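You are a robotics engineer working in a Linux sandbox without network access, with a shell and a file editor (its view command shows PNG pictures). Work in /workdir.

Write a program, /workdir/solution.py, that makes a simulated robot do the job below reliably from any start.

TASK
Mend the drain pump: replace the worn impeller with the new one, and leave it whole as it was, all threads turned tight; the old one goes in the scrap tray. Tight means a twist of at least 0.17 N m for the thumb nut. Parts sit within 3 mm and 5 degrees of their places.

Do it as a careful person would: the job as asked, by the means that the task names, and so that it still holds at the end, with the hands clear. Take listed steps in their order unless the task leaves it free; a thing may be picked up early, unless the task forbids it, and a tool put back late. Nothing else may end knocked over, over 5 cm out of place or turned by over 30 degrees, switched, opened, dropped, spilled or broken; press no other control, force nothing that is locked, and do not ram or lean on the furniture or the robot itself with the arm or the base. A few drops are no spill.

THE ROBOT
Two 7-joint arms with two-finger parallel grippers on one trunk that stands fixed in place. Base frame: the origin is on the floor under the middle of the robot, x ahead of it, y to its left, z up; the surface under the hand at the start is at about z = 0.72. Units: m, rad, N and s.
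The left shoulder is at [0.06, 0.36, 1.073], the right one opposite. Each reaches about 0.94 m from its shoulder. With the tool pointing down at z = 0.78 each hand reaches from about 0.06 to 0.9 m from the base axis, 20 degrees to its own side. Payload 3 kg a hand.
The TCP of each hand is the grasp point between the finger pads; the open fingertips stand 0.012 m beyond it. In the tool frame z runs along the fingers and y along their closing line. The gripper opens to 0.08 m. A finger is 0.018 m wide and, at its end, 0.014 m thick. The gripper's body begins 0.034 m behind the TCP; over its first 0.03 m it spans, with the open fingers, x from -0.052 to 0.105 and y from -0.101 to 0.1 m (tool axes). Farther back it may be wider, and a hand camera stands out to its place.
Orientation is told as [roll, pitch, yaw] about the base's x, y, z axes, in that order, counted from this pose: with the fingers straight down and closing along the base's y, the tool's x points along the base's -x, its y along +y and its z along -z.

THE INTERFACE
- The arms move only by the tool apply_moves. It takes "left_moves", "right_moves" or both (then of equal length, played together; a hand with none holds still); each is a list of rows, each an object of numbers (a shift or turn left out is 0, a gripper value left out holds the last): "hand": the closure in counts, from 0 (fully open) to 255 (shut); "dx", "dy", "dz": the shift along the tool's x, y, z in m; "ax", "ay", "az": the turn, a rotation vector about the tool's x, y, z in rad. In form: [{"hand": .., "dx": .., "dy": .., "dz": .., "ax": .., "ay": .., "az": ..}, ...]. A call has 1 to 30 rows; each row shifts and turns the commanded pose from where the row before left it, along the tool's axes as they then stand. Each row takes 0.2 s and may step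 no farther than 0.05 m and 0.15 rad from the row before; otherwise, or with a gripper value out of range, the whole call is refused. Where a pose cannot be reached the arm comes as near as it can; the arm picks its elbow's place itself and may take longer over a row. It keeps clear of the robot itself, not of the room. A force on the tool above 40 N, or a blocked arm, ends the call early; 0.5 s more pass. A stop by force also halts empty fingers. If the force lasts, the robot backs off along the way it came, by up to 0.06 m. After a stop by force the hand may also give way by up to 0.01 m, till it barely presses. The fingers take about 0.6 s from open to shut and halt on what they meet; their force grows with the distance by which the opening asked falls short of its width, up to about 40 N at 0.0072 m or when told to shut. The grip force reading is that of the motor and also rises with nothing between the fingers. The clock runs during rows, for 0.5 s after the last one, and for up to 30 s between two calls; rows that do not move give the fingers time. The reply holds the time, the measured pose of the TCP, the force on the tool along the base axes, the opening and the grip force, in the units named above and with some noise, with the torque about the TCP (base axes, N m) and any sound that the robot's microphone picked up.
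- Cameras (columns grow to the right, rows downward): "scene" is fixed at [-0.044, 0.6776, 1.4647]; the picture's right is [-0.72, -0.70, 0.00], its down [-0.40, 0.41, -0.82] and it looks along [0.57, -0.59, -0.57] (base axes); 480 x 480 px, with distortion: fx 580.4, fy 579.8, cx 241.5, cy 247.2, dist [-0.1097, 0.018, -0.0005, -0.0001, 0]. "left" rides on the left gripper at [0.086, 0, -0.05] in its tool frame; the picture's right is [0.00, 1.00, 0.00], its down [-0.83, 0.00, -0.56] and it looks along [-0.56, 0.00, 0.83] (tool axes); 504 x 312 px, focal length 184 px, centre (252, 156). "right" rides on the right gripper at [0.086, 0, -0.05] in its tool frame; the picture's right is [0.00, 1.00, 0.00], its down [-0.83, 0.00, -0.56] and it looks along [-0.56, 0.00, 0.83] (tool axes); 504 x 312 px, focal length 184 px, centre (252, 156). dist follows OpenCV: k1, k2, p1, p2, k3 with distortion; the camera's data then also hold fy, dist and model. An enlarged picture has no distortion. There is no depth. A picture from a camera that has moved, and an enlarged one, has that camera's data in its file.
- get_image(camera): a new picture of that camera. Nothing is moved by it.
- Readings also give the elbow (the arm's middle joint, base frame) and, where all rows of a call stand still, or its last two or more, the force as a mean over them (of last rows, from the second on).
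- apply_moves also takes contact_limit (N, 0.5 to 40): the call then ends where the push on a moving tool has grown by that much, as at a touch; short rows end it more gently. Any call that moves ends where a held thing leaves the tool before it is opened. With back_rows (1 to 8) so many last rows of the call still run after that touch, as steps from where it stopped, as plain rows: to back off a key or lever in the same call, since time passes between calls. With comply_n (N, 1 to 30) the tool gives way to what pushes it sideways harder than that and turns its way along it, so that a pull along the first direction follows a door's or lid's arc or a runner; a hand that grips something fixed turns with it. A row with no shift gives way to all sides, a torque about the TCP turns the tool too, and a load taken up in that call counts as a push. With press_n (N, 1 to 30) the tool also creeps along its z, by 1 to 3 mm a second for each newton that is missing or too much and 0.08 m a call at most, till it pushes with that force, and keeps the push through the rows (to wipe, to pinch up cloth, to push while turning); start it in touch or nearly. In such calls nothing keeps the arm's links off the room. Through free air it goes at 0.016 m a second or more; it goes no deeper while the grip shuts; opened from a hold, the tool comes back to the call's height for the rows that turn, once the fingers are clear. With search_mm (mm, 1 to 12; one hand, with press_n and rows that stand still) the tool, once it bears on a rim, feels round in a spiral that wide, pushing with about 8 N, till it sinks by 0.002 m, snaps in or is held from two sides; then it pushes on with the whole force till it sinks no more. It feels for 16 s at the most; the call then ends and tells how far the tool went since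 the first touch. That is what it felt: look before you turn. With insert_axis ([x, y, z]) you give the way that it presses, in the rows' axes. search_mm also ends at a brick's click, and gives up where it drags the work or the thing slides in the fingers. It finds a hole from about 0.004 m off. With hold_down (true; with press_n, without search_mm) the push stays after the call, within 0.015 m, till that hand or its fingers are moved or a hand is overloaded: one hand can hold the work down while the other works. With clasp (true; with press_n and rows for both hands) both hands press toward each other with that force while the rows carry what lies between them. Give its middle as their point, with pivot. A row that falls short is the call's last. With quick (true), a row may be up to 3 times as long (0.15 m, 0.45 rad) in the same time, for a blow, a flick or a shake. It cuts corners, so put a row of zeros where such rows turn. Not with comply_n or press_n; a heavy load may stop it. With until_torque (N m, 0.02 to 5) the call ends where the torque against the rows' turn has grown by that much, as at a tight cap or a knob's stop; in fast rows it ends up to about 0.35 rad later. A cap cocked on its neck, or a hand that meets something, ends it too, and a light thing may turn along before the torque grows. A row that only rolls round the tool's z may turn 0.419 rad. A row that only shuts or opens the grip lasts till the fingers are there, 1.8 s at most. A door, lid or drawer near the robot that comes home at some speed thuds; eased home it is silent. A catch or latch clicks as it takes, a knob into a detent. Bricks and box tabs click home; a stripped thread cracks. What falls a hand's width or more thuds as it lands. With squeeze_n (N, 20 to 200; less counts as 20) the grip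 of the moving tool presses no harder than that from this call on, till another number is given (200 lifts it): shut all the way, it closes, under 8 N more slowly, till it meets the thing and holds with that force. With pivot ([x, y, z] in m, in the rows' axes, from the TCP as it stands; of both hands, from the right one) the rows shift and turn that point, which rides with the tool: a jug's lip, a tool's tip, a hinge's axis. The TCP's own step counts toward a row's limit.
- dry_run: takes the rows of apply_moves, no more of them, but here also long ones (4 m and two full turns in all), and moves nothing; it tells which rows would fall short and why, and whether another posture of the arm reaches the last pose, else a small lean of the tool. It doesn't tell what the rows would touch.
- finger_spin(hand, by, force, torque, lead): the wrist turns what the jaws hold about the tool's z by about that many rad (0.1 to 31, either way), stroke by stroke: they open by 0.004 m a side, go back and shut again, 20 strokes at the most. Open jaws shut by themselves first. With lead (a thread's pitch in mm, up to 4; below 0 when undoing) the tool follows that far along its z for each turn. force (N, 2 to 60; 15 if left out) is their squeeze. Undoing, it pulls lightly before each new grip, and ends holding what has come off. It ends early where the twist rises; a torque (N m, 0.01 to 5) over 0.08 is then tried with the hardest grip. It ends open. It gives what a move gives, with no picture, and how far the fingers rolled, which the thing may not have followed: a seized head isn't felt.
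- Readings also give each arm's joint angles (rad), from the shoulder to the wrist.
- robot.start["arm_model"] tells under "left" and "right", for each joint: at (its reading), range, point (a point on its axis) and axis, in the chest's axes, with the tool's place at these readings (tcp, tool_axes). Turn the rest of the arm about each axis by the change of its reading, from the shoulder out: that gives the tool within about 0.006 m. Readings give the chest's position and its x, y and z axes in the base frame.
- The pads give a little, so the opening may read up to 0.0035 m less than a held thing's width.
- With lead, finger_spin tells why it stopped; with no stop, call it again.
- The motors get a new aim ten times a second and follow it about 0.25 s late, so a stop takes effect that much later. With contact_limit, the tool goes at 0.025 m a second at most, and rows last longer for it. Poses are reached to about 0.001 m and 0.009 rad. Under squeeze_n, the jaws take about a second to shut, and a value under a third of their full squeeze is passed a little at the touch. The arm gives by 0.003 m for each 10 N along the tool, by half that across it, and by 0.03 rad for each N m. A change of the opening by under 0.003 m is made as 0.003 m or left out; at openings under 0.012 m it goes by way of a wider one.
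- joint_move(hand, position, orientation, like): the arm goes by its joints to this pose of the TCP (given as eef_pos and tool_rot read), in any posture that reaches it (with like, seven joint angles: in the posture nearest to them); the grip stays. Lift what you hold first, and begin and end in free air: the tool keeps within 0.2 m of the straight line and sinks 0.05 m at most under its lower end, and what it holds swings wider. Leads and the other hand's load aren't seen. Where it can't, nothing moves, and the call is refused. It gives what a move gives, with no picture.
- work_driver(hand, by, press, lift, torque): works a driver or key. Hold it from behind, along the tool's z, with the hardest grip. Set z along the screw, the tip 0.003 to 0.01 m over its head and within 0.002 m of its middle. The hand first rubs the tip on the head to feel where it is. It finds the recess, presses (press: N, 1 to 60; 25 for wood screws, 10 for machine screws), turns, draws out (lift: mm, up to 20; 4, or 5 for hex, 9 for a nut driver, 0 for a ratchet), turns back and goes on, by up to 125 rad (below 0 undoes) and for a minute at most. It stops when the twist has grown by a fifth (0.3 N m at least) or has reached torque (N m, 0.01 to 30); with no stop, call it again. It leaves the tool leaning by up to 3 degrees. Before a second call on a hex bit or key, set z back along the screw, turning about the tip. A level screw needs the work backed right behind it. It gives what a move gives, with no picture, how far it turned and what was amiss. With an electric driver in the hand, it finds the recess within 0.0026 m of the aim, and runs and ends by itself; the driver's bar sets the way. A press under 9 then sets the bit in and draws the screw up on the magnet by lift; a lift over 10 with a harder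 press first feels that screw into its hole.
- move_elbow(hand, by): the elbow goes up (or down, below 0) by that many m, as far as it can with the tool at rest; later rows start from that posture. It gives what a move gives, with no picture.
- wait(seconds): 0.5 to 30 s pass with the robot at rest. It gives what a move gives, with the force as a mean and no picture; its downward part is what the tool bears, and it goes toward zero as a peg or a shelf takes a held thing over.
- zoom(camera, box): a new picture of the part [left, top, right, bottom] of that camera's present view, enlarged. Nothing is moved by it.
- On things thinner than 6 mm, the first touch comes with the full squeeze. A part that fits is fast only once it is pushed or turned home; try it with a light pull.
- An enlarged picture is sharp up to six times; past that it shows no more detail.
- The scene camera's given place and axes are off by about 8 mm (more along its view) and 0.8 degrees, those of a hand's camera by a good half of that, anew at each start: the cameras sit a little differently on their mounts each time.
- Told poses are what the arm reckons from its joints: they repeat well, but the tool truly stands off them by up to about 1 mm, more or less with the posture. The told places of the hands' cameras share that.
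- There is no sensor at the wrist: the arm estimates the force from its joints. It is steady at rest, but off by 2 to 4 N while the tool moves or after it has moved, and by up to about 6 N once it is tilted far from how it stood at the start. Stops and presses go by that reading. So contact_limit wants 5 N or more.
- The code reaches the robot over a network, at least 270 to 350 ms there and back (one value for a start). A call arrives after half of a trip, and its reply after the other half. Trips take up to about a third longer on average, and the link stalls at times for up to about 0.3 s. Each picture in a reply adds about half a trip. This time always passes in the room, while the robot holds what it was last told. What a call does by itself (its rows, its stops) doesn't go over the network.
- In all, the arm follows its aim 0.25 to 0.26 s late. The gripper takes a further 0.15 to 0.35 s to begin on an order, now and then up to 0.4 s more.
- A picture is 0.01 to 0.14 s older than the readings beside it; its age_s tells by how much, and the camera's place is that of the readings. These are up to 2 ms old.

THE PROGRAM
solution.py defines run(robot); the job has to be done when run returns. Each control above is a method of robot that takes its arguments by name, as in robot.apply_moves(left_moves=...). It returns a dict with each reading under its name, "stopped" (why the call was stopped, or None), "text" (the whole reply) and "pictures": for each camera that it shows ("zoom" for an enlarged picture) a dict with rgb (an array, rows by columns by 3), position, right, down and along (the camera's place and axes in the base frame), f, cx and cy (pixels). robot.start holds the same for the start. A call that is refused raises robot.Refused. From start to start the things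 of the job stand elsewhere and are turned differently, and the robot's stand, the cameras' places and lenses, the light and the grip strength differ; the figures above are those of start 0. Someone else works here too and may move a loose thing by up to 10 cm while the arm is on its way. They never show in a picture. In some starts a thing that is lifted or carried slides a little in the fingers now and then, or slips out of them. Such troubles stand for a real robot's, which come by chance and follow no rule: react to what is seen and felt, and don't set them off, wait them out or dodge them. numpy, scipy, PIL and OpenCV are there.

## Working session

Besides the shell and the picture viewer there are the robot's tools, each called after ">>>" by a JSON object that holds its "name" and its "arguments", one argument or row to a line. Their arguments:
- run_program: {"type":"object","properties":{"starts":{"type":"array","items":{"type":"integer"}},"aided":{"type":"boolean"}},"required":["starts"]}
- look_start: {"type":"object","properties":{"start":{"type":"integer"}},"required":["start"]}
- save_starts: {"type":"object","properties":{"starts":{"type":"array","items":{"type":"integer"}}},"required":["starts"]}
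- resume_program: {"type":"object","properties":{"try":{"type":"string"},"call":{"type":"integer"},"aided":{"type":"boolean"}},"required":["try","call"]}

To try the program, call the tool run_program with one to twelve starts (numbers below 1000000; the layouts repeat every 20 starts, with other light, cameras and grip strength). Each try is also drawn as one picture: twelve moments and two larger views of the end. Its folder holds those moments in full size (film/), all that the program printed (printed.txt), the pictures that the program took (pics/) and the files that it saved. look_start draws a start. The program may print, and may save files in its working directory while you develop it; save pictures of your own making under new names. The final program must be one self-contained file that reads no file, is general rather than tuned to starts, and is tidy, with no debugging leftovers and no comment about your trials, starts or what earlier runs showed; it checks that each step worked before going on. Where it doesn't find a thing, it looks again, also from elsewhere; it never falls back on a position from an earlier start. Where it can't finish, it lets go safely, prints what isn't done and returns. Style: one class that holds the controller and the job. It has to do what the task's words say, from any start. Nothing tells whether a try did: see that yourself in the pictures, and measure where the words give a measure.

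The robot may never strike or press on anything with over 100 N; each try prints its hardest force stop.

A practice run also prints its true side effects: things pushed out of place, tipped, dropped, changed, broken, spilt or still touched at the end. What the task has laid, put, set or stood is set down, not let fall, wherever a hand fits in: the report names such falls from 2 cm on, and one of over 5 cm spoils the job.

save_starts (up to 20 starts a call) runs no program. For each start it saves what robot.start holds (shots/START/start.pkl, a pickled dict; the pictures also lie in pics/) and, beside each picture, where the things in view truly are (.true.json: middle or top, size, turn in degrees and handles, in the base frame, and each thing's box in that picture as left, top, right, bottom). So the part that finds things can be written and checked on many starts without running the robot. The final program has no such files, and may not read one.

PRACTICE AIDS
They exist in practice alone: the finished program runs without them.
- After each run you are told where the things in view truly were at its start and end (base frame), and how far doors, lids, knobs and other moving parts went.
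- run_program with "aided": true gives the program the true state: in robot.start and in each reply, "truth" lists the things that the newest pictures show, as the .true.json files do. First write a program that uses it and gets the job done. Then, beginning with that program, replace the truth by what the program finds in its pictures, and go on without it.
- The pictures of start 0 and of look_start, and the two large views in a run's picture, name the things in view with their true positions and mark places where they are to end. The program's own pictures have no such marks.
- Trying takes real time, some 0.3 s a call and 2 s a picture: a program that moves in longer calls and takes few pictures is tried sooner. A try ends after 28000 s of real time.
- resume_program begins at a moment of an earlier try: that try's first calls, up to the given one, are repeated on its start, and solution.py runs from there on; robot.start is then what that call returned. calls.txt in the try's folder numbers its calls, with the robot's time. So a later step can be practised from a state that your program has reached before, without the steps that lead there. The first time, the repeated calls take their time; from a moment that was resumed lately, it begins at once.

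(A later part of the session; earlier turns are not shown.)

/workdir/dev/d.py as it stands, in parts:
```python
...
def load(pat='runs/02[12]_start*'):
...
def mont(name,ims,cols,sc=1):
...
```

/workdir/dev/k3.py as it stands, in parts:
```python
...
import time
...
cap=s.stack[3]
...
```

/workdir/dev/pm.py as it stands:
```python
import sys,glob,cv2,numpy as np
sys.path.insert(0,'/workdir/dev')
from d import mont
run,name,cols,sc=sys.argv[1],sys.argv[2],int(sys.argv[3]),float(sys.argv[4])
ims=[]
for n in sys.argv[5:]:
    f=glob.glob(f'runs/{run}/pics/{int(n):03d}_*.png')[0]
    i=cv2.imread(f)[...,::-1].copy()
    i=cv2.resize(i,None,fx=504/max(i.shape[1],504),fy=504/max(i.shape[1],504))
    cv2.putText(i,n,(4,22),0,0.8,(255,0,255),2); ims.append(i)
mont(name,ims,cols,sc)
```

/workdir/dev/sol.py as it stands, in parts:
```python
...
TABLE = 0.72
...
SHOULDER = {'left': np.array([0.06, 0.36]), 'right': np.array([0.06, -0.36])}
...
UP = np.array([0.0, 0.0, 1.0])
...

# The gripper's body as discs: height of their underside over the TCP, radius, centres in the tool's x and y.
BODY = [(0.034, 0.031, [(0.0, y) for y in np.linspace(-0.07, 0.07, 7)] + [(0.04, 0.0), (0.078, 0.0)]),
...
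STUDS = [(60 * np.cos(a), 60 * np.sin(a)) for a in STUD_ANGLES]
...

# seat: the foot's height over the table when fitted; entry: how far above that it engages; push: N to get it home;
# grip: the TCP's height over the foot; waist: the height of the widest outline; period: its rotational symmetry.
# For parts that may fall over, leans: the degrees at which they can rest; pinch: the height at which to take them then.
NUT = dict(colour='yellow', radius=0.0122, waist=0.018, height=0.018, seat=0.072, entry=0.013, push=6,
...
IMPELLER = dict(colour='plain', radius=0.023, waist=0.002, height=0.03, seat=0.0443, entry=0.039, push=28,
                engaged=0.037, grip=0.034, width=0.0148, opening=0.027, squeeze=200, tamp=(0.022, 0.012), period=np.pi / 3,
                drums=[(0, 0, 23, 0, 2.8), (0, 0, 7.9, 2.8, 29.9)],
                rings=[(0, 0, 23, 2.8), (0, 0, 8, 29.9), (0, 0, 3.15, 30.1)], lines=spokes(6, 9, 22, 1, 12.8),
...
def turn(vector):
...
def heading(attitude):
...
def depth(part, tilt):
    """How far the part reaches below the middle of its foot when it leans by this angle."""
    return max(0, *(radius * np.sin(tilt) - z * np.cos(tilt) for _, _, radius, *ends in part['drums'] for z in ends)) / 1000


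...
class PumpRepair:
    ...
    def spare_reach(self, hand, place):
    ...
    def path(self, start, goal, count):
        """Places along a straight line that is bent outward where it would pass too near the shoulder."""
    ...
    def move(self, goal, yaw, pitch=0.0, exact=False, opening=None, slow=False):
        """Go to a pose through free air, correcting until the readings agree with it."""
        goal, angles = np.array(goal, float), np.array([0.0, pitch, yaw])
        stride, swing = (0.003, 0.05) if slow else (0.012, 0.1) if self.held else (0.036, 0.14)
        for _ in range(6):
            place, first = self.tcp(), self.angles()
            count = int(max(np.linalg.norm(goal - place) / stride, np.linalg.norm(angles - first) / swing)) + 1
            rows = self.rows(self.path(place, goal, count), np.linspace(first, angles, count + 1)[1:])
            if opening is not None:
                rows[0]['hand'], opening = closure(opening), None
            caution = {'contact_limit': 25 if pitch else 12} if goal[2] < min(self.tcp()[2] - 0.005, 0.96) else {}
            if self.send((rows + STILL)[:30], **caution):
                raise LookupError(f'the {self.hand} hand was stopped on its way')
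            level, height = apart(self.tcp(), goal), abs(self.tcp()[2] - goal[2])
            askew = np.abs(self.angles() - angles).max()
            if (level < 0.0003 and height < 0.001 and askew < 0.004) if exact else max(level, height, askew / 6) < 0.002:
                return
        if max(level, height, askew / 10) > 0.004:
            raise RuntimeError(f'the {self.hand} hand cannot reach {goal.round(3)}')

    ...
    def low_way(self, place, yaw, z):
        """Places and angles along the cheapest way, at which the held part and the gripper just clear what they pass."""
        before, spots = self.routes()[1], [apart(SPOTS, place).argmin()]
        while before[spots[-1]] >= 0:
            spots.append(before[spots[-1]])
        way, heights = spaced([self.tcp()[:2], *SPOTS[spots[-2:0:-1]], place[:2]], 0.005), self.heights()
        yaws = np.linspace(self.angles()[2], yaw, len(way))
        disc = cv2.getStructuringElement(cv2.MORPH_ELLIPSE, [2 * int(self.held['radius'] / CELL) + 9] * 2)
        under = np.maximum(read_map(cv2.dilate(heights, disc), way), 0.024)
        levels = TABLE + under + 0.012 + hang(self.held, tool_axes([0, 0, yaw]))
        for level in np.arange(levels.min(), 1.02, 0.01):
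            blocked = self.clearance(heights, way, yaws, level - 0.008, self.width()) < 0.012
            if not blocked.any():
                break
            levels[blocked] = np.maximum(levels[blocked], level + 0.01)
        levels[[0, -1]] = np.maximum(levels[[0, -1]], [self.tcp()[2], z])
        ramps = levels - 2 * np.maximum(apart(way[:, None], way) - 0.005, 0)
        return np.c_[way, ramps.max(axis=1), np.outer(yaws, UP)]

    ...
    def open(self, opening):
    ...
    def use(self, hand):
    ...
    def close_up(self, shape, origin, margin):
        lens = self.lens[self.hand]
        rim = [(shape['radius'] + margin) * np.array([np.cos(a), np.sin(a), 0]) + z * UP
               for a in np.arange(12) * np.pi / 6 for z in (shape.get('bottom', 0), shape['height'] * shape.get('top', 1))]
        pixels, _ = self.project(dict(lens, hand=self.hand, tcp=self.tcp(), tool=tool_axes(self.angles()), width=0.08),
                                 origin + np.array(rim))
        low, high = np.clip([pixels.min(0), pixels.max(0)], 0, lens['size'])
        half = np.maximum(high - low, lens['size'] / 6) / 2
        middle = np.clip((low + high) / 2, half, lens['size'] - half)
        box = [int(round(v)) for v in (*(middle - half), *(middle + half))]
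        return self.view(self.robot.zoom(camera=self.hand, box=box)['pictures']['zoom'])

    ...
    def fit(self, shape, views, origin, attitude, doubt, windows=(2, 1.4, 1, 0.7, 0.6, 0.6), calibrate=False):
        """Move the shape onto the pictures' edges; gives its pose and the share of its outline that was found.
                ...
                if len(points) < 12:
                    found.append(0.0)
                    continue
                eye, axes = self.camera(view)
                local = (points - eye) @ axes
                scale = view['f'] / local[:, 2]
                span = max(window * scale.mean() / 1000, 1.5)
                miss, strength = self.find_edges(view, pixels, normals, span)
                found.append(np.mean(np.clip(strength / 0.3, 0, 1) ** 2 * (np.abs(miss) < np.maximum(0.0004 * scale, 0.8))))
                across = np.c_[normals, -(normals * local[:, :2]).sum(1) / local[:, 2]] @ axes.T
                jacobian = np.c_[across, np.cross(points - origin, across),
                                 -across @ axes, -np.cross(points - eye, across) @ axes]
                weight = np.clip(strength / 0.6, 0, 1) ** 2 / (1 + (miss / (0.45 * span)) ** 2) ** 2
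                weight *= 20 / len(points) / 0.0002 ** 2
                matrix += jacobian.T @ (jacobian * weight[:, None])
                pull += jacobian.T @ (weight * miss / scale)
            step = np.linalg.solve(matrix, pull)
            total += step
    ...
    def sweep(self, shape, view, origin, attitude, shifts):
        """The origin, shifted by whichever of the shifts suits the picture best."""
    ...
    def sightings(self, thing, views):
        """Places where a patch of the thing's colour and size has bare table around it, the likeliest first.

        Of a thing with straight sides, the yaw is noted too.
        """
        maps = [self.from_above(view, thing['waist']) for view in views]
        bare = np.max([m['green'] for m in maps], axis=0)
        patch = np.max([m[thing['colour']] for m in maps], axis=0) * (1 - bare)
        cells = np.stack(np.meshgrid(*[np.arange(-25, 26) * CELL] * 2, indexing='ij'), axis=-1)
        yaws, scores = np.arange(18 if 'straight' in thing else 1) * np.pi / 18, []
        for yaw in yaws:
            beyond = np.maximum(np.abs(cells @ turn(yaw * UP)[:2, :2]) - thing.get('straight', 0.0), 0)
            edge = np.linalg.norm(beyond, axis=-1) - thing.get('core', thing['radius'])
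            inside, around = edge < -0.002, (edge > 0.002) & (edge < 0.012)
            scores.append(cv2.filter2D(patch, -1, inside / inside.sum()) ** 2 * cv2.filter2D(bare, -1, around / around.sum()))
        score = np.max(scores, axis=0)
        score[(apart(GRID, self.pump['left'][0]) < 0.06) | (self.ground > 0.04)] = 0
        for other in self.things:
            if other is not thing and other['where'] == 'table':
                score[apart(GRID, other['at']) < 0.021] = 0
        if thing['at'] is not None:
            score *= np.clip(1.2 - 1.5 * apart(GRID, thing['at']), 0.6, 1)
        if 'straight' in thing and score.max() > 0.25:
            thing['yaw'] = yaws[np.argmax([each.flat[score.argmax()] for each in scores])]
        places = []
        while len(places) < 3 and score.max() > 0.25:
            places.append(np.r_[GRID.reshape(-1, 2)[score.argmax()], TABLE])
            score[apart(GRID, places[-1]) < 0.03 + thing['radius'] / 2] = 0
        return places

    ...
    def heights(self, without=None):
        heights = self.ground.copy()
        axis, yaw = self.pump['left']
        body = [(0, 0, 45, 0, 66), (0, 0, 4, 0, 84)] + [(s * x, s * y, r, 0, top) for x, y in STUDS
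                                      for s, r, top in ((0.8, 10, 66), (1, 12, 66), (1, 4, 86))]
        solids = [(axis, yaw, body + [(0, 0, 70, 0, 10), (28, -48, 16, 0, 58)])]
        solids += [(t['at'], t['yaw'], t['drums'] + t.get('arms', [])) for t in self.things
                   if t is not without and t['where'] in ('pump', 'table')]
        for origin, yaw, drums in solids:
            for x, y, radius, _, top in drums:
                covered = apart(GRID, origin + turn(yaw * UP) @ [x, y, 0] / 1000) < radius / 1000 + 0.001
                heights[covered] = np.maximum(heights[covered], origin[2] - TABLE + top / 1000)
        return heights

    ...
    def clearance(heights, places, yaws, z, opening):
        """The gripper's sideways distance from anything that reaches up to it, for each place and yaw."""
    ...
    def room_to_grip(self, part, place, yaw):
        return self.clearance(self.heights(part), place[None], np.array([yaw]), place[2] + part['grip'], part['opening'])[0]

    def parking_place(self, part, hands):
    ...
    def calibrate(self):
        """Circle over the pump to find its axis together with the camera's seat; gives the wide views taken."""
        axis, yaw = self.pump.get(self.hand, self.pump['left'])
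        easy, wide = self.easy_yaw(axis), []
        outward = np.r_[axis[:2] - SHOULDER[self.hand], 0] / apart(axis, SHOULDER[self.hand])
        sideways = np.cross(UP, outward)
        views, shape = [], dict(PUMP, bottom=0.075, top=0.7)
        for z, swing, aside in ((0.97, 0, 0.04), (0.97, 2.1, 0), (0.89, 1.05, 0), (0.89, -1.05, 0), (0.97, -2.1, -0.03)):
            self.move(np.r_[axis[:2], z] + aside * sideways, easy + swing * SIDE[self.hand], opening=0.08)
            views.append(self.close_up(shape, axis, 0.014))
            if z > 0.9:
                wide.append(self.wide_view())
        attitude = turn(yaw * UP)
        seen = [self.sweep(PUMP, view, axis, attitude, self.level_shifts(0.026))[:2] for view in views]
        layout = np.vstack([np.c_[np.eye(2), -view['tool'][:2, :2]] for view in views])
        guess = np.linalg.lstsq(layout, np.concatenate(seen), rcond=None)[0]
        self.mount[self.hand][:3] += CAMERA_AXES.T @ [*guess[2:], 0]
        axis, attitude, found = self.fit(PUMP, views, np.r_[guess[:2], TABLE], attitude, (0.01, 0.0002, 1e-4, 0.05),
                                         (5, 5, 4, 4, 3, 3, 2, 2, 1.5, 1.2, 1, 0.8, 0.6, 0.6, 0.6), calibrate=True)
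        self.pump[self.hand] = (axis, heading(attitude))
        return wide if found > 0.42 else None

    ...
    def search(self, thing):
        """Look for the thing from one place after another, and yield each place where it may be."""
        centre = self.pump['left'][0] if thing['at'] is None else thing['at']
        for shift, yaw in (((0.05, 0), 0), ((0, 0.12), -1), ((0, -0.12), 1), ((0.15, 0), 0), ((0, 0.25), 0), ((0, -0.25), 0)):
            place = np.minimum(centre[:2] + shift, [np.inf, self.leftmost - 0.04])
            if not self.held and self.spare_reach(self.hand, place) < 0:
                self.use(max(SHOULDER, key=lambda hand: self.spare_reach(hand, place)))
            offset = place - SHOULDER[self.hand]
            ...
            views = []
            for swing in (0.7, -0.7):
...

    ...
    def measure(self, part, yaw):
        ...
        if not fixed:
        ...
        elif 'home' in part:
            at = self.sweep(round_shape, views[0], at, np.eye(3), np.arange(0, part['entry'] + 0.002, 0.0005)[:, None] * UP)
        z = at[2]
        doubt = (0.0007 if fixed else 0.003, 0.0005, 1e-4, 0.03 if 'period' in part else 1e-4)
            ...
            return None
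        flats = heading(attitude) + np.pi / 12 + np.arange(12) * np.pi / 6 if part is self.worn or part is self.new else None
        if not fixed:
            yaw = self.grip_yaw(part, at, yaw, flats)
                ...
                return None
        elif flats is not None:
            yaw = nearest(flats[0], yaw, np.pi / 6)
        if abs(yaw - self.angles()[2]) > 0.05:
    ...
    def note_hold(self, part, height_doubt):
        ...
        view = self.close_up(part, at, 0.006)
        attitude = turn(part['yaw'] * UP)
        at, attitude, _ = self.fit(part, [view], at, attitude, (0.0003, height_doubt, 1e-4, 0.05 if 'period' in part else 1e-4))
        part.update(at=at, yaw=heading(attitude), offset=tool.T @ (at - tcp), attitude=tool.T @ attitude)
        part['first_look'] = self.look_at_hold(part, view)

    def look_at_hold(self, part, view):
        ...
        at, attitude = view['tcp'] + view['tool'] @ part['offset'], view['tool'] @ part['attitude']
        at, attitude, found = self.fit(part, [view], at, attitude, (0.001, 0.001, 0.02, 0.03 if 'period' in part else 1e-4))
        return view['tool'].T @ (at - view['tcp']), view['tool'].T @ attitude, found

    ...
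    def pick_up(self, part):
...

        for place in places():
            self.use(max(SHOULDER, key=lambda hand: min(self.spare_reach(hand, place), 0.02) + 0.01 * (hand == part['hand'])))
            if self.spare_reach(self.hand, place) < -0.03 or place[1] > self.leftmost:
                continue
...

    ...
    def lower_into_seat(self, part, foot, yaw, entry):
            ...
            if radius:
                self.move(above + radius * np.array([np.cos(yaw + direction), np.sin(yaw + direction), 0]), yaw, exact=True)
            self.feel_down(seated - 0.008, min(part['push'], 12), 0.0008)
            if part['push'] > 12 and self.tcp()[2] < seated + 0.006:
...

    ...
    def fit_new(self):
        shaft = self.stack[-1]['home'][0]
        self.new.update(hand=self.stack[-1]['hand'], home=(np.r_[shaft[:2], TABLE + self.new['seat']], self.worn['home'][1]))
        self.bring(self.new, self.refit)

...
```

```bash
cd /workdir; cat > dev/k4.py <<'E'
import sys,json,glob,cv2,numpy as np
sys.path.insert(0,'/workdir/dev')
from d import mont
ims=[]
for n in (426,428,364,11,15,24,32,45):
    f=glob.glob(f'runs/051_start204/pics/{n:03d}_*.png')[0]; j=json.load(open(f[:-3]+'json')); im=cv2.imread(f)[...,::-1]
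    u=np.arange(-100,100,0.5)/1000; X,Y=np.meshgrid(0.44-u,0.08-u,indexing='ij')
    P=np.dstack([X,Y,X*0+0.724])-j['position']
    z=P@j['along']; px=j['cx']+j['f']*(P@j['right'])/z; py=j['cy']+j['f']*(P@j['down'])/z
    o=cv2.remap(np.ascontiguousarray(im),px.astype('f4'),py.astype('f4'),cv2.INTER_CUBIC)
    for k in range(0,400,40): o[k,::4]=(255,0,255); o[::4,k]=(255,0,255)
    ims.append(o)
mont('a',ims,4,0.9)
E
python3 dev/k4.py
```

```text
(no output)
```

View /workdir/view/a.png

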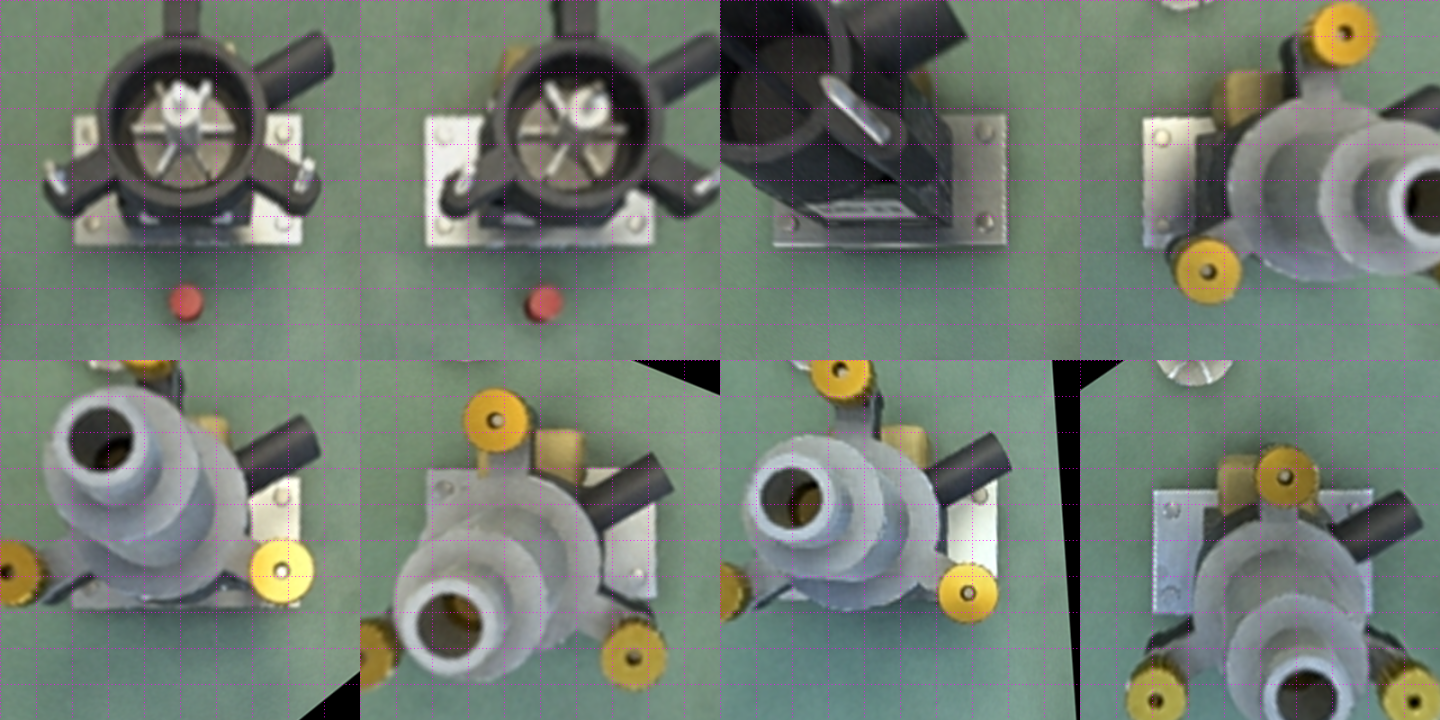

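```bash
cd /workdir; python3 - <<'E'
s=open('dev/sol.py').read()
def rep(a,b):
    global s
    assert s.count(a)==1,(s.count(a),a); s=s.replace(a,b)
rep('''        axis, yaw = self.pump['left']
        body = [(0, 0, 45, 0, 66), (0, 0, 4, 0, 84)] + [(s * x, s * y, r, 0, top) for x, y in STUDS
                                      for s, r, top in ((0.8, 10, 66), (1, 12, 66), (1, 4, 86))]
        solids = [(axis, yaw, body + [(0, 0, 70, 0, 10), (28, -48, 16, 0, 58)])]
''','''        solids = [(*self.pump['left'], HOUSING)]
''')
rep('''
# seat: the foot's''','''
# The pump without its loose parts: cup, shaft, outlet, coil, motor, base plate, and the arms with their studs.
HOUSING = ([(0, 0, 41, 0, 66), (0, 0, 4, 0, 84), (28, -48, 16, 0, 58), (32, -14, 16, 0, 40), (32, 14, 16, 0, 40)]
           + [(x, y, 9, 0, 45) for x in (-18, 18) for y in (-28, 28)]
           + [(x, y, 12, 0, 8) for x in (-25, 0, 25) for y in (-53, -35, 35, 53)]
           + [(share * x, share * y, radius, 0, top) for x, y in STUDS
              for share, radius, top in ((0.75, 10, 66), (1, 12, 66), (1, 4, 86))])

# seat: the foot's''')
open('dev/sol.py','w').write(s)
E
cd dev; python3 k3.py; awk 'length>120{print FILENAME":"FNR": "length}' sol.py
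```

```text
1 0.007 0 0 {-0.42: (2, 0, 4), 0.45: (3, -184, -172), 0.55: (4, -189, -172), 0.65: (2, -189, -184)}
1 0.007 0 0.005 {0.45: (4, -189, -172), 0.55: (6, -195, -167), 0.65: (5, -201, -178)}
1 0.007 0 -0.005 {-0.42: (4, -6, 10), -0.3: (2, 0, 4)}
1 0.007 0.003 0 {-0.42: (3, -6, 4), 0.45: (3, -184, -172), 0.55: (4, -189, -172), 0.65: (3, -189, -178)}
1 0.007 0.003 0.005 {0.35: (3, -184, -172), 0.45: (4, -189, -172), 0.55: (6, -195, -167), 0.65: (8, -201, -161)}
1 0.007 0.003 -0.005 {-0.42: (4, -6, 10), -0.3: (2, 0, 4), -0.2: (1, 0, 0)}
1 0.002 0 0 {-0.42: (4, -6, 10), -0.3: (3, -6, 4), -0.2: (1, 0, 0), 0.45: (4, -189, -172), 0.55: (6, -195, -167), 0.65: (8, -201, -161)}
1 0.002 0 0.005 {-0.42: (3, -6, 4), -0.3: (1, 0, 0), 0.45: (6, -195, -167), 0.55: (8, -201, -161), 0.65: (9, -201, -155), 0.84: (2, -212, -207)}
1 0.002 0 -0.005 {-0.42: (6, -12, 16), -0.3: (4, -6, 10), -0.2: (3, -6, 4), 0.45: (3, -184, -172), 0.55: (4, -189, -172), 0.65: (4, -189, -172)}
1 0.002 0.003 0 {-0.42: (4, -6, 10), -0.3: (3, -6, 4), -0.2: (1, 0, 0), 0.35: (3, -184, -172), 0.45: (5, -189, -167), 0.55: (6, -195, -167), 0.65: (8, -201, -161), 0.84: (4, -207, -189)}
1 0.002 0.003 0.005 {-0.42: (3, -6, 4), -0.3: (1, 0, 0), 0.45: (6, -195, -167), 0.55: (8, -201, -161), 0.65: (10, -207, -155), 0.84: (6, -212, -184)}
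1 0.002 0.003 -0.005 {-0.42: (6, -12, 16), -0.3: (4, -6, 10), -0.2: (3, -6, 4), 0.45: (3, -184, -172), 0.55: (4, -189, -172), 0.65: (4, -189, -172)}
0 0.007 0 0 {-0.42: (2, 0, 4), 0.45: (3, -184, -172), 0.55: (4, -189, -172), 0.65: (4, -189, -172), 0.84: (4, -189, -172)}
0 0.007 0 0.005 {0.45: (4, -189, -172), 0.55: (6, -195, -167), 0.65: (8, -201, -161), 0.84: (8, -201, -161)}
0 0.007 0 -0.005 {-0.42: (4, -6, 10), -0.3: (2, 0, 4)}
0 0.007 0.003 0 {-0.42: (3, -6, 4), 0.45: (3, -184, -172), 0.55: (4, -189, -172), 0.65: (4, -189, -172), 0.84: (4, -189, -172)}
0 0.007 0.003 0.005 {0.35: (3, -184, -172), 0.45: (4, -189, -172), 0.55: (6, -195, -167), 0.65: (8, -201, -161), 0.84: (9, -201, -155)}
0 0.007 0.003 -0.005 {-0.42: (4, -6, 10), -0.3: (2, 0, 4), -0.2: (1, 0, 0)}
0 0.002 0 0 {-0.42: (4, -6, 10), -0.3: (3, -6, 4), -0.2: (1, 0, 0), 0.45: (4, -189, -172), 0.55: (6, -195, -167), 0.65: (8, -201, -161), 0.84: (9, -201, -155)}
0 0.002 0 0.005 {-0.42: (3, -6, 4), -0.3: (1, 0, 0), 0.45: (6, -195, -167), 0.55: (8, -201, -161), 0.65: (9, -201, -155), 0.84: (12, -212, -149)}
0 0.002 0 -0.005 {-0.42: (6, -12, 16), -0.3: (4, -6, 10), -0.2: (3, -6, 4), 0.45: (3, -184, -172), 0.55: (4, -189, -172), 0.65: (4, -189, -172), 0.84: (4, -189, -172)}
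0 0.002 0.003 0 {-0.42: (4, -6, 10), -0.3: (3, -6, 4), -0.2: (1, 0, 0), 0.35: (3, -184, -172), 0.45: (5, -189, -167), 0.55: (6, -195, -167), 0.65: (8, -201, -161), 0.84: (10, -207, -155)}
0 0.002 0.003 0.005 {-0.42: (3, -6, 4), -0.3: (1, 0, 0), 0.45: (6, -195, -167), 0.55: (8, -201, -161), 0.65: (10, -207, -155), 0.84: (12, -212, -149)}
0 0.002 0.003 -0.005 {-0.42: (6, -12, 16), -0.3: (4, -6, 10), -0.2: (3, -6, 4), 0.45: (3, -184, -172), 0.55: (4, -189, -172), 0.65: (4, -189, -172), 0.84: (4, -189, -172)}
sol.py:92: 123
sol.py:160: 124
sol.py:272: 121
sol.py:309: 121
sol.py:413: 123
sol.py:522: 124
sol.py:597: 126
sol.py:665: 124
sol.py:698: 121
sol.py:750: 126
sol.py:792: 124
sol.py:801: 125
sol.py:836: 128
sol.py:843: 124
sol.py:886: 126
sol.py:971: 124
sol.py:1257: 125
```

```bash
cd /workdir; python3 - <<'E'
s=open('dev/sol.py').read()
def rep(a,b):
    global s
    assert s.count(a)==1,(s.count(a),a); s=s.replace(a,b)
rep('''engaged=0.037, grip=0.034, width=0.0148, opening=0.027, squeeze=200, tamp=(0.022, 0.012), period=np.pi / 3,
                drums=[(0, 0, 23, 0, 2.8), (0, 0, 7.9, 2.8, 29.9)],''','''engaged=0.037, grip=0.034, width=0.0148, opening=0.027, squeeze=200, tamp=(0.022, 0.012),
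                period=np.pi / 3, drums=[(0, 0, 23, 0, 2.8), (0, 0, 7.9, 2.8, 29.9)],''')
rep('''    return max(0, *(radius * np.sin(tilt) - z * np.cos(tilt) for _, _, radius, *ends in part['drums'] for z in ends)) / 1000
''','''    depths = [radius * np.sin(tilt) - z * np.cos(tilt) for _, _, radius, *ends in part['drums'] for z in ends]
    return max(0, *depths) / 1000
''')
rep('''            if (level < 0.0003 and height < 0.001 and askew < 0.004) if exact else max(level, height, askew / 6) < 0.002:
''','''            limits = (0.0003, 0.001, 0.004) if exact else (0.002, 0.002, 0.012)
            if np.less((level, height, askew), limits).all():
''')
rep('''"""Places and angles along the cheapest way, at which the held part and the gripper just clear what they pass."""''','''"""Places and angles along the cheapest way, at which the part and the gripper just clear what they pass."""''')
rep('''        rim = [(shape['radius'] + margin) * np.array([np.cos(a), np.sin(a), 0]) + z * UP
               for a in np.arange(12) * np.pi / 6 for z in (shape.get('bottom', 0), shape['height'] * shape.get('top', 1))]
''','''        ends = shape.get('bottom', 0), shape['height'] * shape.get('top', 1)
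        rim = [(shape['radius'] + margin) * np.array([np.cos(a), np.sin(a), 0]) + z * UP
               for a in np.arange(12) * np.pi / 6 for z in ends]
''')
rep('''                found.append(np.mean(np.clip(strength / 0.3, 0, 1) ** 2 * (np.abs(miss) < np.maximum(0.0004 * scale, 0.8))))
''','''                on_edge = np.abs(miss) < np.maximum(0.0004 * scale, 0.8)
                found.append(np.mean(np.clip(strength / 0.3, 0, 1) ** 2 * on_edge))
''')
rep('''            scores.append(cv2.filter2D(patch, -1, inside / inside.sum()) ** 2 * cv2.filter2D(bare, -1, around / around.sum()))
''','''            filled = cv2.filter2D(patch, -1, inside / inside.sum())
            scores.append(filled ** 2 * cv2.filter2D(bare, -1, around / around.sum()))
''')
rep('''        return self.clearance(self.heights(part), place[None], np.array([yaw]), place[2] + part['grip'], part['opening'])[0]
''','''        z = place[2] + part['grip']
        return self.clearance(self.heights(part), place[None], np.array([yaw]), z, part['opening'])[0]
''')
rep('''        for z, swing, aside in ((0.97, 0, 0.04), (0.97, 2.1, 0), (0.89, 1.05, 0), (0.89, -1.05, 0), (0.97, -2.1, -0.03)):
''','''        stations = (0.97, 0, 0.04), (0.97, 2.1, 0), (0.89, 1.05, 0), (0.89, -1.05, 0), (0.97, -2.1, -0.03)
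        for z, swing, aside in stations:
''')
rep('''        for shift, yaw in (((0.05, 0), 0), ((0, 0.12), -1), ((0, -0.12), 1), ((0.15, 0), 0), ((0, 0.25), 0), ((0, -0.25), 0)):
''','''        for *shift, yaw in ((0.05, 0, 0), (0, 0.12, -1), (0, -0.12, 1), (0.15, 0, 0), (0, 0.25, 0), (0, -0.25, 0)):
''')
rep('''            at = self.sweep(round_shape, views[0], at, np.eye(3), np.arange(0, part['entry'] + 0.002, 0.0005)[:, None] * UP)
''','''            rises = np.arange(0, part['entry'] + 0.002, 0.0005)[:, None] * UP
            at = self.sweep(round_shape, views[0], at, np.eye(3), rises)
''')
rep('''        flats = heading(attitude) + np.pi / 12 + np.arange(12) * np.pi / 6 if part is self.worn or part is self.new else None
''','''        vaned = part is self.worn or part is self.new
        flats = heading(attitude) + np.pi / 12 + np.arange(12) * np.pi / 6 if vaned else None
''')
rep("        elif flats is not None:\n","        elif vaned:\n")
rep('''        attitude = turn(part['yaw'] * UP)
        at, attitude, _ = self.fit(part, [view], at, attitude, (0.0003, height_doubt, 1e-4, 0.05 if 'period' in part else 1e-4))
''','''        doubt = (0.0003, height_doubt, 1e-4, 0.05 if 'period' in part else 1e-4)
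        at, attitude, _ = self.fit(part, [view], at, turn(part['yaw'] * UP), doubt)
''')
rep('''        at, attitude, found = self.fit(part, [view], at, attitude, (0.001, 0.001, 0.02, 0.03 if 'period' in part else 1e-4))
''','''        doubt = (0.001, 0.001, 0.02, 0.03 if 'period' in part else 1e-4)
        at, attitude, found = self.fit(part, [view], at, attitude, doubt)
''')
rep('''            self.use(max(SHOULDER, key=lambda hand: min(self.spare_reach(hand, place), 0.02) + 0.01 * (hand == part['hand'])))
''','''            ease = {hand: min(self.spare_reach(hand, place), 0.02) + 0.01 * (hand == part['hand']) for hand in SHOULDER}
            self.use(max(ease, key=ease.get))
''')
rep('''                self.move(above + radius * np.array([np.cos(yaw + direction), np.sin(yaw + direction), 0]), yaw, exact=True)
''','''                self.move(above + turn((yaw + direction) * UP) @ [radius, 0, 0], yaw, exact=True)
''')
rep('''        shaft = self.stack[-1]['home'][0]
        self.new.update(hand=self.stack[-1]['hand'], home=(np.r_[shaft[:2], TABLE + self.new['seat']], self.worn['home'][1]))
''','''        cap = self.stack[-1]
        foot = np.r_[cap['home'][0][:2], TABLE + self.new['seat']]
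        self.new.update(hand=cap['hand'], home=(foot, self.worn['home'][1]))
''')
rep('''# The gripper's body as discs:''','''# The gripper's body and the wrist as discs:''')
rep('''discs: height of their underside over the TCP, radius, centres in the tool's x and y.''','''discs: their underside's height over the TCP, radius, centres in tool x and y.''')
rep('''# grip: the TCP's height over the foot; waist: the height of the widest outline; period: its rotational symmetry.
''','''# engaged: how far above its seat it may stop and still be let go; tamp: opening and height for pressing it on from there;
# grip: the TCP's height over the foot; waist: the height of the widest outline; period: its rotational symmetry.
''')
s=s.replace('how far above its seat it may stop and still be let go; tamp: opening and height for pressing it on from there;','how far above its seat it may be let go; tamp: the opening and height for pressing it on from there;')
open('dev/sol.py','w').write(s)
E
awk 'length>120{print FILENAME":"FNR": "length}' dev/sol.py; python3 -m pyflakes dev/sol.py 2>&1 | head; cd dev; python3 k3.py | head -1; cd ..; cp dev/sol.py dev/sol_v12.py; cp dev/sol.py solution.py; diff dev/sol_v11.py dev/sol.py | grep -c '^>'
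```

```text
python3.13: No module named pyflakes
1 0.007 0 0 {-0.42: (2, 0, 4), 0.45: (3, -184, -172), 0.55: (4, -189, -172), 0.65: (2, -189, -184)}
77
```

>>> {"name": "run_program", "arguments": {
  "starts": [222,228,224,210,211,212,213,214,215,216,217,218]
}}

```text
start 222: the program ran to its end; ended at 2266 s after 740 calls; force stops 0; side effects: none; picture: runs/056_start222/film.png
truly, at the start (base frame, m): new impeller middle [0.501, 0.249, 0.735], turned 116.0 degrees; yellow strainer middle [0.39, 0.23, 0.809], turned -90.0 degrees; grey pump cover middle [0.405, 0.23, 0.822], turned -90.0 degrees; thumb nut middle [0.45, 0.23, 0.801], turned -90.0 degrees; thumb nut middle [0.36, 0.282, 0.801], turned -90.0 degrees; thumb nut middle [0.36, 0.178, 0.801], turned -90.0 degrees; scrap tray top [0.395, 0.032, 0.724], turned -113.0 degrees; scrap tray middle [0.395, 0.032, 0.735], turned -113.0 degrees
truly, at the end (base frame, m): wear plate middle [0.39, 0.229, 0.789], turned -89.0 degrees; yellow strainer middle [0.39, 0.229, 0.809], turned -90.0 degrees; grey pump cover middle [0.406, 0.231, 0.822], turned -90.0 degrees; thumb nut middle [0.45, 0.23, 0.801], turned -102.0 degrees; thumb nut middle [0.36, 0.282, 0.801], turned -21.0 degrees; thumb nut middle [0.36, 0.178, 0.801], turned -18.0 degrees; worn impeller middle [0.398, 0.03, 0.739], turned -75.0 degrees; scrap tray top [0.395, 0.032, 0.724], turned -113.0 degrees
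The pump is mended.

start 228: the program ran to its end; ended at 2425 s after 795 calls; force stops 0; side effects: none; picture: runs/056_start228/film.png
truly, at the start (base frame, m): new impeller middle [0.325, -0.006, 0.735], turned -73.0 degrees; yellow strainer middle [0.39, 0.18, 0.809], turned -90.0 degrees; grey pump cover middle [0.405, 0.18, 0.822], turned -90.0 degrees; thumb nut middle [0.45, 0.18, 0.801], turned -90.0 degrees; thumb nut middle [0.36, 0.232, 0.801], turned -90.0 degrees; thumb nut middle [0.36, 0.128, 0.801], turned -90.0 degrees; scrap tray top [0.422, -0.13, 0.724], turned -167.0 degrees; scrap tray middle [0.422, -0.13, 0.735], turned -167.0 degrees; pump leaflet middle [0.655, 0.194, 0.853], turned -91.0 degrees
truly, at the end (base frame, m): new impeller middle [0.39, 0.18, 0.779], turned -89.0 degrees; yellow strainer middle [0.39, 0.18, 0.809], turned -91.0 degrees; grey pump cover middle [0.406, 0.18, 0.822], turned -90.0 degrees; red shaft cap middle [0.39, 0.18, 0.802], turned -90.0 degrees; thumb nut middle [0.45, 0.18, 0.801], turned -102.0 degrees; thumb nut middle [0.36, 0.232, 0.801], turned -30.0 degrees; thumb nut middle [0.36, 0.128, 0.801], turned -24.0 degrees; worn impeller middle [0.42, -0.13, 0.739], turned -107.0 degrees; scrap tray top [0.422, -0.13, 0.724], turned -167.0 degrees
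Trying again: the wear plate is not to be seen in the pump.
The pump is mended.

start 224: the program ran to its end; ended at 968 s after 314 calls; force stops 0; side effects: none; picture: runs/056_start224/film.png
truly, at the start (base frame, m): new impeller middle [0.557, 0.119, 0.735], turned -37.0 degrees; yellow strainer middle [0.44, 0.08, 0.809], turned -90.0 degrees; grey pump cover middle [0.455, 0.08, 0.822], turned -90.0 degrees; thumb nut middle [0.5, 0.08, 0.801], turned -90.0 degrees; thumb nut middle [0.41, 0.132, 0.801], turned -90.0 degrees; thumb nut middle [0.41, 0.028, 0.801], turned -90.0 degrees; scrap tray top [0.377, -0.092, 0.724], turned 0.0 degrees; pump leaflet middle [0.742, 0.07, 0.853], turned -96.0 degrees
truly, at the end (base frame, m): new impeller middle [0.557, 0.119, 0.735], turned -37.0 degrees; wear plate middle [0.327, 0.117, 0.731], turned -90.0 degrees; yellow strainer middle [0.519, -0.11, 0.742], turned -90.0 degrees; grey pump cover middle [0.582, 0.321, 0.755], turned -90.0 degrees; red shaft cap middle [0.434, 0.162, 0.727], turned -65.0 degrees; thumb nut middle [0.567, -0.05, 0.729], turned -110.0 degrees; thumb nut middle [0.458, 0.262, 0.729], turned 132.0 degrees; thumb nut middle [0.292, 0.034, 0.729], turned 16.0 degrees; worn impeller middle [0.44, 0.08, 0.779], turned -90.0 degrees; scrap tray top [0.377, -0.092, 0.724], turned 0.0 degrees
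Trying again: the shaft cap slipped out of the fingers.
Stopped: the fingers cannot get at the shaft cap. Not done: take off shaft cap; scrap the worn impeller; fit the new impeller; refit shaft cap; refit wear plate; refit strainer; refit cover; refit thumb nut 1; refit thumb nut 2; refit thumb nut 3; tighten thumb nut 3; tighten thumb nut 2; tighten thumb nut 1.

start 210: the program ran to its end; ended at 2235 s after 715 calls; force stops 1, the hardest at 43 N; side effects: none; picture: runs/056_start210/film.png
truly, at the start (base frame, m): new impeller middle [0.301, 0.064, 0.735], turned 147.0 degrees; grey pump cover middle [0.405, 0.13, 0.822], turned -90.0 degrees; thumb nut middle [0.45, 0.13, 0.801], turned -90.0 degrees; thumb nut middle [0.36, 0.182, 0.801], turned -90.0 degrees; thumb nut middle [0.36, 0.078, 0.801], turned -90.0 degrees; scrap tray top [0.394, -0.13, 0.724], turned -44.0 degrees; pump leaflet middle [0.69, 0.224, 0.853], turned -84.0 degrees; scrap tray middle [0.394, -0.13, 0.735], turned -44.0 degrees
truly, at the end (base frame, m): new impeller middle [0.39, 0.13, 0.779], turned 151.0 degrees; grey pump cover middle [0.406, 0.13, 0.822], turned -90.0 degrees; thumb nut middle [0.45, 0.13, 0.801], turned -104.0 degrees; thumb nut middle [0.36, 0.182, 0.801], turned 8.0 degrees; thumb nut middle [0.36, 0.078, 0.801], turned -16.0 degrees; worn impeller middle [0.396, -0.13, 0.739], turned -106.0 degrees; scrap tray top [0.394, -0.13, 0.724], turned -44.0 degrees
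The pump is mended.

start 211: the program ran to its end; ended at 2483 s after 757 calls; force stops 0; side effects: none; picture: runs/056_start211/film.png
truly, at the start (base frame, m): new impeller middle [0.499, 0.382, 0.735], turned 57.0 degrees; yellow strainer middle [0.44, 0.23, 0.809], turned -90.0 degrees; grey pump cover middle [0.455, 0.23, 0.822], turned -90.0 degrees; thumb nut middle [0.5, 0.23, 0.801], turned -90.0 degrees; thumb nut middle [0.41, 0.282, 0.801], turned -90.0 degrees; thumb nut middle [0.41, 0.178, 0.801], turned -90.0 degrees; scrap tray top [0.352, 0.057, 0.724], turned 127.0 degrees; pump leaflet middle [0.659, 0.339, 0.853], turned -90.0 degrees; scrap tray middle [0.352, 0.057, 0.735], turned 127.0 degrees
truly, at the end (base frame, m): new impeller middle [0.44, 0.23, 0.779], turned 29.0 degrees; yellow strainer middle [0.44, 0.231, 0.809], turned -90.0 degrees; grey pump cover middle [0.456, 0.231, 0.822], turned -90.0 degrees; thumb nut middle [0.5, 0.23, 0.801], turned -105.0 degrees; thumb nut middle [0.41, 0.282, 0.801], turned -10.0 degrees; thumb nut middle [0.41, 0.178, 0.801], turned -25.0 degrees; worn impeller middle [0.352, 0.057, 0.739], turned -72.0 degrees; scrap tray top [0.352, 0.057, 0.724], turned 127.0 degrees; pump leaflet middle [0.659, 0.339, 0.853], turned -90.0 degrees
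The pump is mended.

start 212: the program ran to its end; ended at 2290 s after 697 calls; force stops 0; side effects: none; picture: runs/056_start212/film.png
truly, at the start (base frame, m): new impeller middle [0.58, 0.208, 0.735], turned 166.0 degrees; yellow strainer middle [0.54, 0.08, 0.809], turned -90.0 degrees; grey pump cover middle [0.555, 0.08, 0.822], turned -90.0 degrees; thumb nut middle [0.6, 0.08, 0.801], turned -90.0 degrees; thumb nut middle [0.51, 0.132, 0.801], turned -90.0 degrees; thumb nut middle [0.51, 0.028, 0.801], turned -90.0 degrees; scrap tray top [0.667, -0.25, 0.724], turned -108.0 degrees; scrap tray middle [0.667, -0.25, 0.735], turned -108.0 degrees
truly, at the end (base frame, m): new impeller middle [0.54, 0.08, 0.779], turned 150.0 degrees; yellow strainer middle [0.54, 0.08, 0.809], turned -90.0 degrees; grey pump cover middle [0.556, 0.08, 0.822], turned -90.0 degrees; thumb nut middle [0.6, 0.08, 0.801], turned -106.0 degrees; thumb nut middle [0.51, 0.132, 0.801], turned 0.0 degrees; thumb nut middle [0.51, 0.028, 0.801], turned -15.0 degrees; worn impeller middle [0.663, -0.25, 0.739], turned -105.0 degrees; scrap tray top [0.667, -0.25, 0.724], turned -108.0 degrees
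The pump is mended.

start 213: the program ran to its end; ended at 2234 s after 706 calls; force stops 0; side effects: none; picture: runs/056_start213/film.png
truly, at the start (base frame, m): new impeller middle [0.469, 0.196, 0.735], turned 75.0 degrees; yellow strainer middle [0.39, 0.03, 0.809], turned -90.0 degrees; grey pump cover middle [0.405, 0.03, 0.822], turned -90.0 degrees; thumb nut middle [0.45, 0.03, 0.801], turned -90.0 degrees; thumb nut middle [0.36, 0.082, 0.801], turned -90.0 degrees; thumb nut middle [0.36, -0.022, 0.801], turned -90.0 degrees; scrap tray top [0.383, -0.233, 0.724], turned -73.0 degrees; pump leaflet middle [0.678, -0.055, 0.853], turned -90.0 degrees; scrap tray middle [0.383, -0.233, 0.735], turned -73.0 degrees
truly, at the end (base frame, m): wear plate middle [0.389, 0.03, 0.789], turned -90.0 degrees; yellow strainer middle [0.39, 0.03, 0.809], turned -90.0 degrees; grey pump cover middle [0.406, 0.03, 0.822], turned -90.0 degrees; red shaft cap middle [0.39, 0.03, 0.802], turned -90.0 degrees; thumb nut middle [0.45, 0.03, 0.801], turned -108.0 degrees; thumb nut middle [0.36, 0.082, 0.801], turned 1.0 degrees; thumb nut middle [0.36, -0.022, 0.801], turned -18.0 degrees; worn impeller middle [0.383, -0.234, 0.739], turned -74.0 degrees; scrap tray top [0.383, -0.233, 0.724], turned -73.0 degrees
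The pump is mended.

start 214: the program ran to its end; ended at 2445 s after 749 calls; force stops 0; side effects: none; picture: runs/056_start214/film.png
truly, at the start (base frame, m): new impeller middle [0.409, -0.035, 0.735], turned 154.0 degrees; grey pump cover middle [0.455, 0.08, 0.822], turned -90.0 degrees; thumb nut middle [0.5, 0.08, 0.801], turned -90.0 degrees; thumb nut middle [0.41, 0.132, 0.801], turned -90.0 degrees; thumb nut middle [0.41, 0.028, 0.801], turned -90.0 degrees; scrap tray top [0.458, -0.218, 0.724], turned 39.0 degrees; pump leaflet middle [0.71, 0.197, 0.853], turned -82.0 degrees; scrap tray middle [0.458, -0.218, 0.735], turned 39.0 degrees
truly, at the end (base frame, m): new impeller middle [0.44, 0.08, 0.779], turned -150.0 degrees; yellow strainer middle [0.44, 0.08, 0.809], turned -90.0 degrees; grey pump cover middle [0.456, 0.08, 0.822], turned -90.0 degrees; thumb nut middle [0.5, 0.08, 0.801], turned 167.0 degrees; thumb nut middle [0.41, 0.132, 0.801], turned -95.0 degrees; thumb nut middle [0.41, 0.028, 0.801], turned -47.0 degrees; worn impeller middle [0.455, -0.218, 0.739], turned -106.0 degrees; scrap tray top [0.458, -0.218, 0.724], turned 39.0 degrees
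The pump is mended.

start 215: the program ran to its end; ended at 2394 s after 769 calls; force stops 0; side effects: none; picture: runs/056_start215/film.png
truly, at the start (base frame, m): new impeller middle [0.67, 0.057, 0.735], turned -104.0 degrees; yellow strainer middle [0.54, -0.02, 0.809], turned -90.0 degrees; grey pump cover middle [0.555, -0.02, 0.822], turned -90.0 degrees; thumb nut middle [0.6, -0.02, 0.801], turned -90.0 degrees; thumb nut middle [0.51, 0.032, 0.801], turned -90.0 degrees; thumb nut middle [0.51, -0.072, 0.801], turned -90.0 degrees; scrap tray top [0.69, -0.1, 0.724], turned 12.0 degrees; scrap tray middle [0.69, -0.1, 0.735], turned 12.0 degrees
truly, at the end (base frame, m): new impeller middle [0.54, -0.02, 0.779], turned -90.0 degrees; yellow strainer middle [0.54, -0.02, 0.809], turned -90.0 degrees; grey pump cover middle [0.556, -0.019, 0.822], turned -90.0 degrees; thumb nut middle [0.6, -0.02, 0.801], turned -106.0 degrees; thumb nut middle [0.51, 0.032, 0.801], turned -5.0 degrees; thumb nut middle [0.51, -0.072, 0.801], turned -53.0 degrees; worn impeller middle [0.687, -0.099, 0.739], turned -106.0 degrees; scrap tray top [0.69, -0.1, 0.724], turned 12.0 degrees
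The pump is mended.

start 216: the program ran to its end; ended at 2656 s after 867 calls; force stops 0; side effects: none; picture: runs/056_start216/film.png
truly, at the start (base frame, m): new impeller middle [0.376, -0.019, 0.735], turned 13.0 degrees; yellow strainer middle [0.44, 0.08, 0.809], turned -90.0 degrees; grey pump cover middle [0.455, 0.08, 0.822], turned -90.0 degrees; thumb nut middle [0.5, 0.08, 0.801], turned -90.0 degrees; thumb nut middle [0.41, 0.132, 0.801], turned -90.0 degrees; thumb nut middle [0.41, 0.028, 0.801], turned -90.0 degrees; scrap tray top [0.56, -0.106, 0.724], turned 141.0 degrees; scrap tray middle [0.56, -0.106, 0.735], turned 141.0 degrees; pump leaflet middle [0.791, 0.198, 0.853], turned -99.0 degrees
truly, at the end (base frame, m): new impeller middle [0.44, 0.08, 0.779], turned 29.0 degrees; wear plate middle [0.44, 0.081, 0.789], turned -90.0 degrees; yellow strainer middle [0.44, 0.081, 0.809], turned -91.0 degrees; grey pump cover middle [0.456, 0.08, 0.822], turned -90.0 degrees; thumb nut middle [0.5, 0.08, 0.801], turned -102.0 degrees; thumb nut middle [0.41, 0.132, 0.801], turned -3.0 degrees; thumb nut middle [0.41, 0.028, 0.801], turned -150.0 degrees; worn impeller middle [0.558, -0.106, 0.739], turned -75.0 degrees; scrap tray top [0.56, -0.106, 0.724], turned 141.0 degrees
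Trying again: the thumb nut 3 slipped out of the fingers.
The pump is mended.

start 217: the program ran to its end; ended at 2443 s after 750 calls; force stops 0; side effects: none; picture: runs/056_start217/film.png
truly, at the start (base frame, m): new impeller middle [0.539, 0.048, 0.735], turned -27.0 degrees; yellow strainer middle [0.44, 0.13, 0.809], turned -90.0 degrees; grey pump cover middle [0.455, 0.13, 0.822], turned -90.0 degrees; thumb nut middle [0.5, 0.13, 0.801], turned -90.0 degrees; thumb nut middle [0.41, 0.182, 0.801], turned -90.0 degrees; thumb nut middle [0.41, 0.078, 0.801], turned -90.0 degrees; scrap tray top [0.562, -0.102, 0.724], turned -51.0 degrees; scrap tray middle [0.562, -0.102, 0.735], turned -51.0 degrees; pump leaflet middle [0.793, 0.152, 0.853], turned -96.0 degrees
truly, at the end (base frame, m): wear plate middle [0.439, 0.13, 0.789], turned -89.0 degrees; yellow strainer middle [0.44, 0.13, 0.809], turned -91.0 degrees; grey pump cover middle [0.456, 0.13, 0.822], turned -90.0 degrees; red shaft cap middle [0.44, 0.13, 0.802], turned -90.0 degrees; thumb nut middle [0.5, 0.13, 0.801], turned -144.0 degrees; thumb nut middle [0.41, 0.182, 0.801], turned -54.0 degrees; thumb nut middle [0.41, 0.078, 0.801], turned -10.0 degrees; worn impeller middle [0.559, -0.102, 0.739], turned -106.0 degrees; scrap tray top [0.562, -0.102, 0.724], turned -51.0 degrees
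The pump is mended.

start 218: the program ran to its end; ended at 2334 s after 719 calls; force stops 0; side effects: none; picture: runs/056_start218/film.png
truly, at the start (base frame, m): new impeller middle [0.467, -0.036, 0.735], turned -99.0 degrees; yellow strainer middle [0.39, 0.13, 0.809], turned -90.0 degrees; grey pump cover middle [0.405, 0.13, 0.822], turned -90.0 degrees; thumb nut middle [0.45, 0.13, 0.801], turned -90.0 degrees; thumb nut middle [0.36, 0.182, 0.801], turned -90.0 degrees; thumb nut middle [0.36, 0.078, 0.801], turned -90.0 degrees; scrap tray top [0.367, -0.185, 0.724], turned -64.0 degrees; pump leaflet middle [0.659, 0.155, 0.853], turned -103.0 degrees; scrap tray middle [0.367, -0.185, 0.735], turned -64.0 degrees
truly, at the end (base frame, m): new impeller middle [0.39, 0.13, 0.779], turned -90.0 degrees; yellow strainer middle [0.39, 0.13, 0.809], turned -90.0 degrees; grey pump cover middle [0.406, 0.13, 0.822], turned -90.0 degrees; red shaft cap middle [0.39, 0.13, 0.802], turned -110.0 degrees; thumb nut middle [0.45, 0.13, 0.801], turned -103.0 degrees; thumb nut middle [0.36, 0.182, 0.801], turned -15.0 degrees; thumb nut middle [0.36, 0.078, 0.801], turned -33.0 degrees; worn impeller middle [0.368, -0.187, 0.739], turned -106.0 degrees; scrap tray top [0.367, -0.185, 0.724], turned -64.0 degrees
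The pump is mended.
```

```bash
cd /workdir; cmp solution.py dev/sol.py && cmp solution.py runs/056_start218/solution.py && echo same; tail -22 runs/056_start224/calls.txt | tr '\n' ';'; echo; L=$(ls runs/056_start224/pics | grep png | tail -8 | cut -c1-3 | tr '\n' ' '); echo $L; python3 dev/pm.py 056_start224 a 4 0.75 $L
```

```text
same
293 921.5 s apply_moves;294 922.9 s apply_moves;295 924.4 s apply_moves;296 925.8 s apply_moves;297 927.2 s apply_moves;298 928.7 s apply_moves;299 931.7 s apply_moves;300 933.6 s apply_moves;301 933.9 s zoom;302 937.6 s apply_moves;303 941.3 s apply_moves;304 943.2 s apply_moves;305 945.0 s apply_moves;306 949.8 s apply_moves;307 951.8 s apply_moves;308 952.1 s zoom;309 953.9 s apply_moves;310 958.2 s apply_moves;311 960.2 s apply_moves;312 960.5 s zoom;313 964.3 s apply_moves;314 967.9 s apply_moves;
307 314 323 332 339 349 356 360
```

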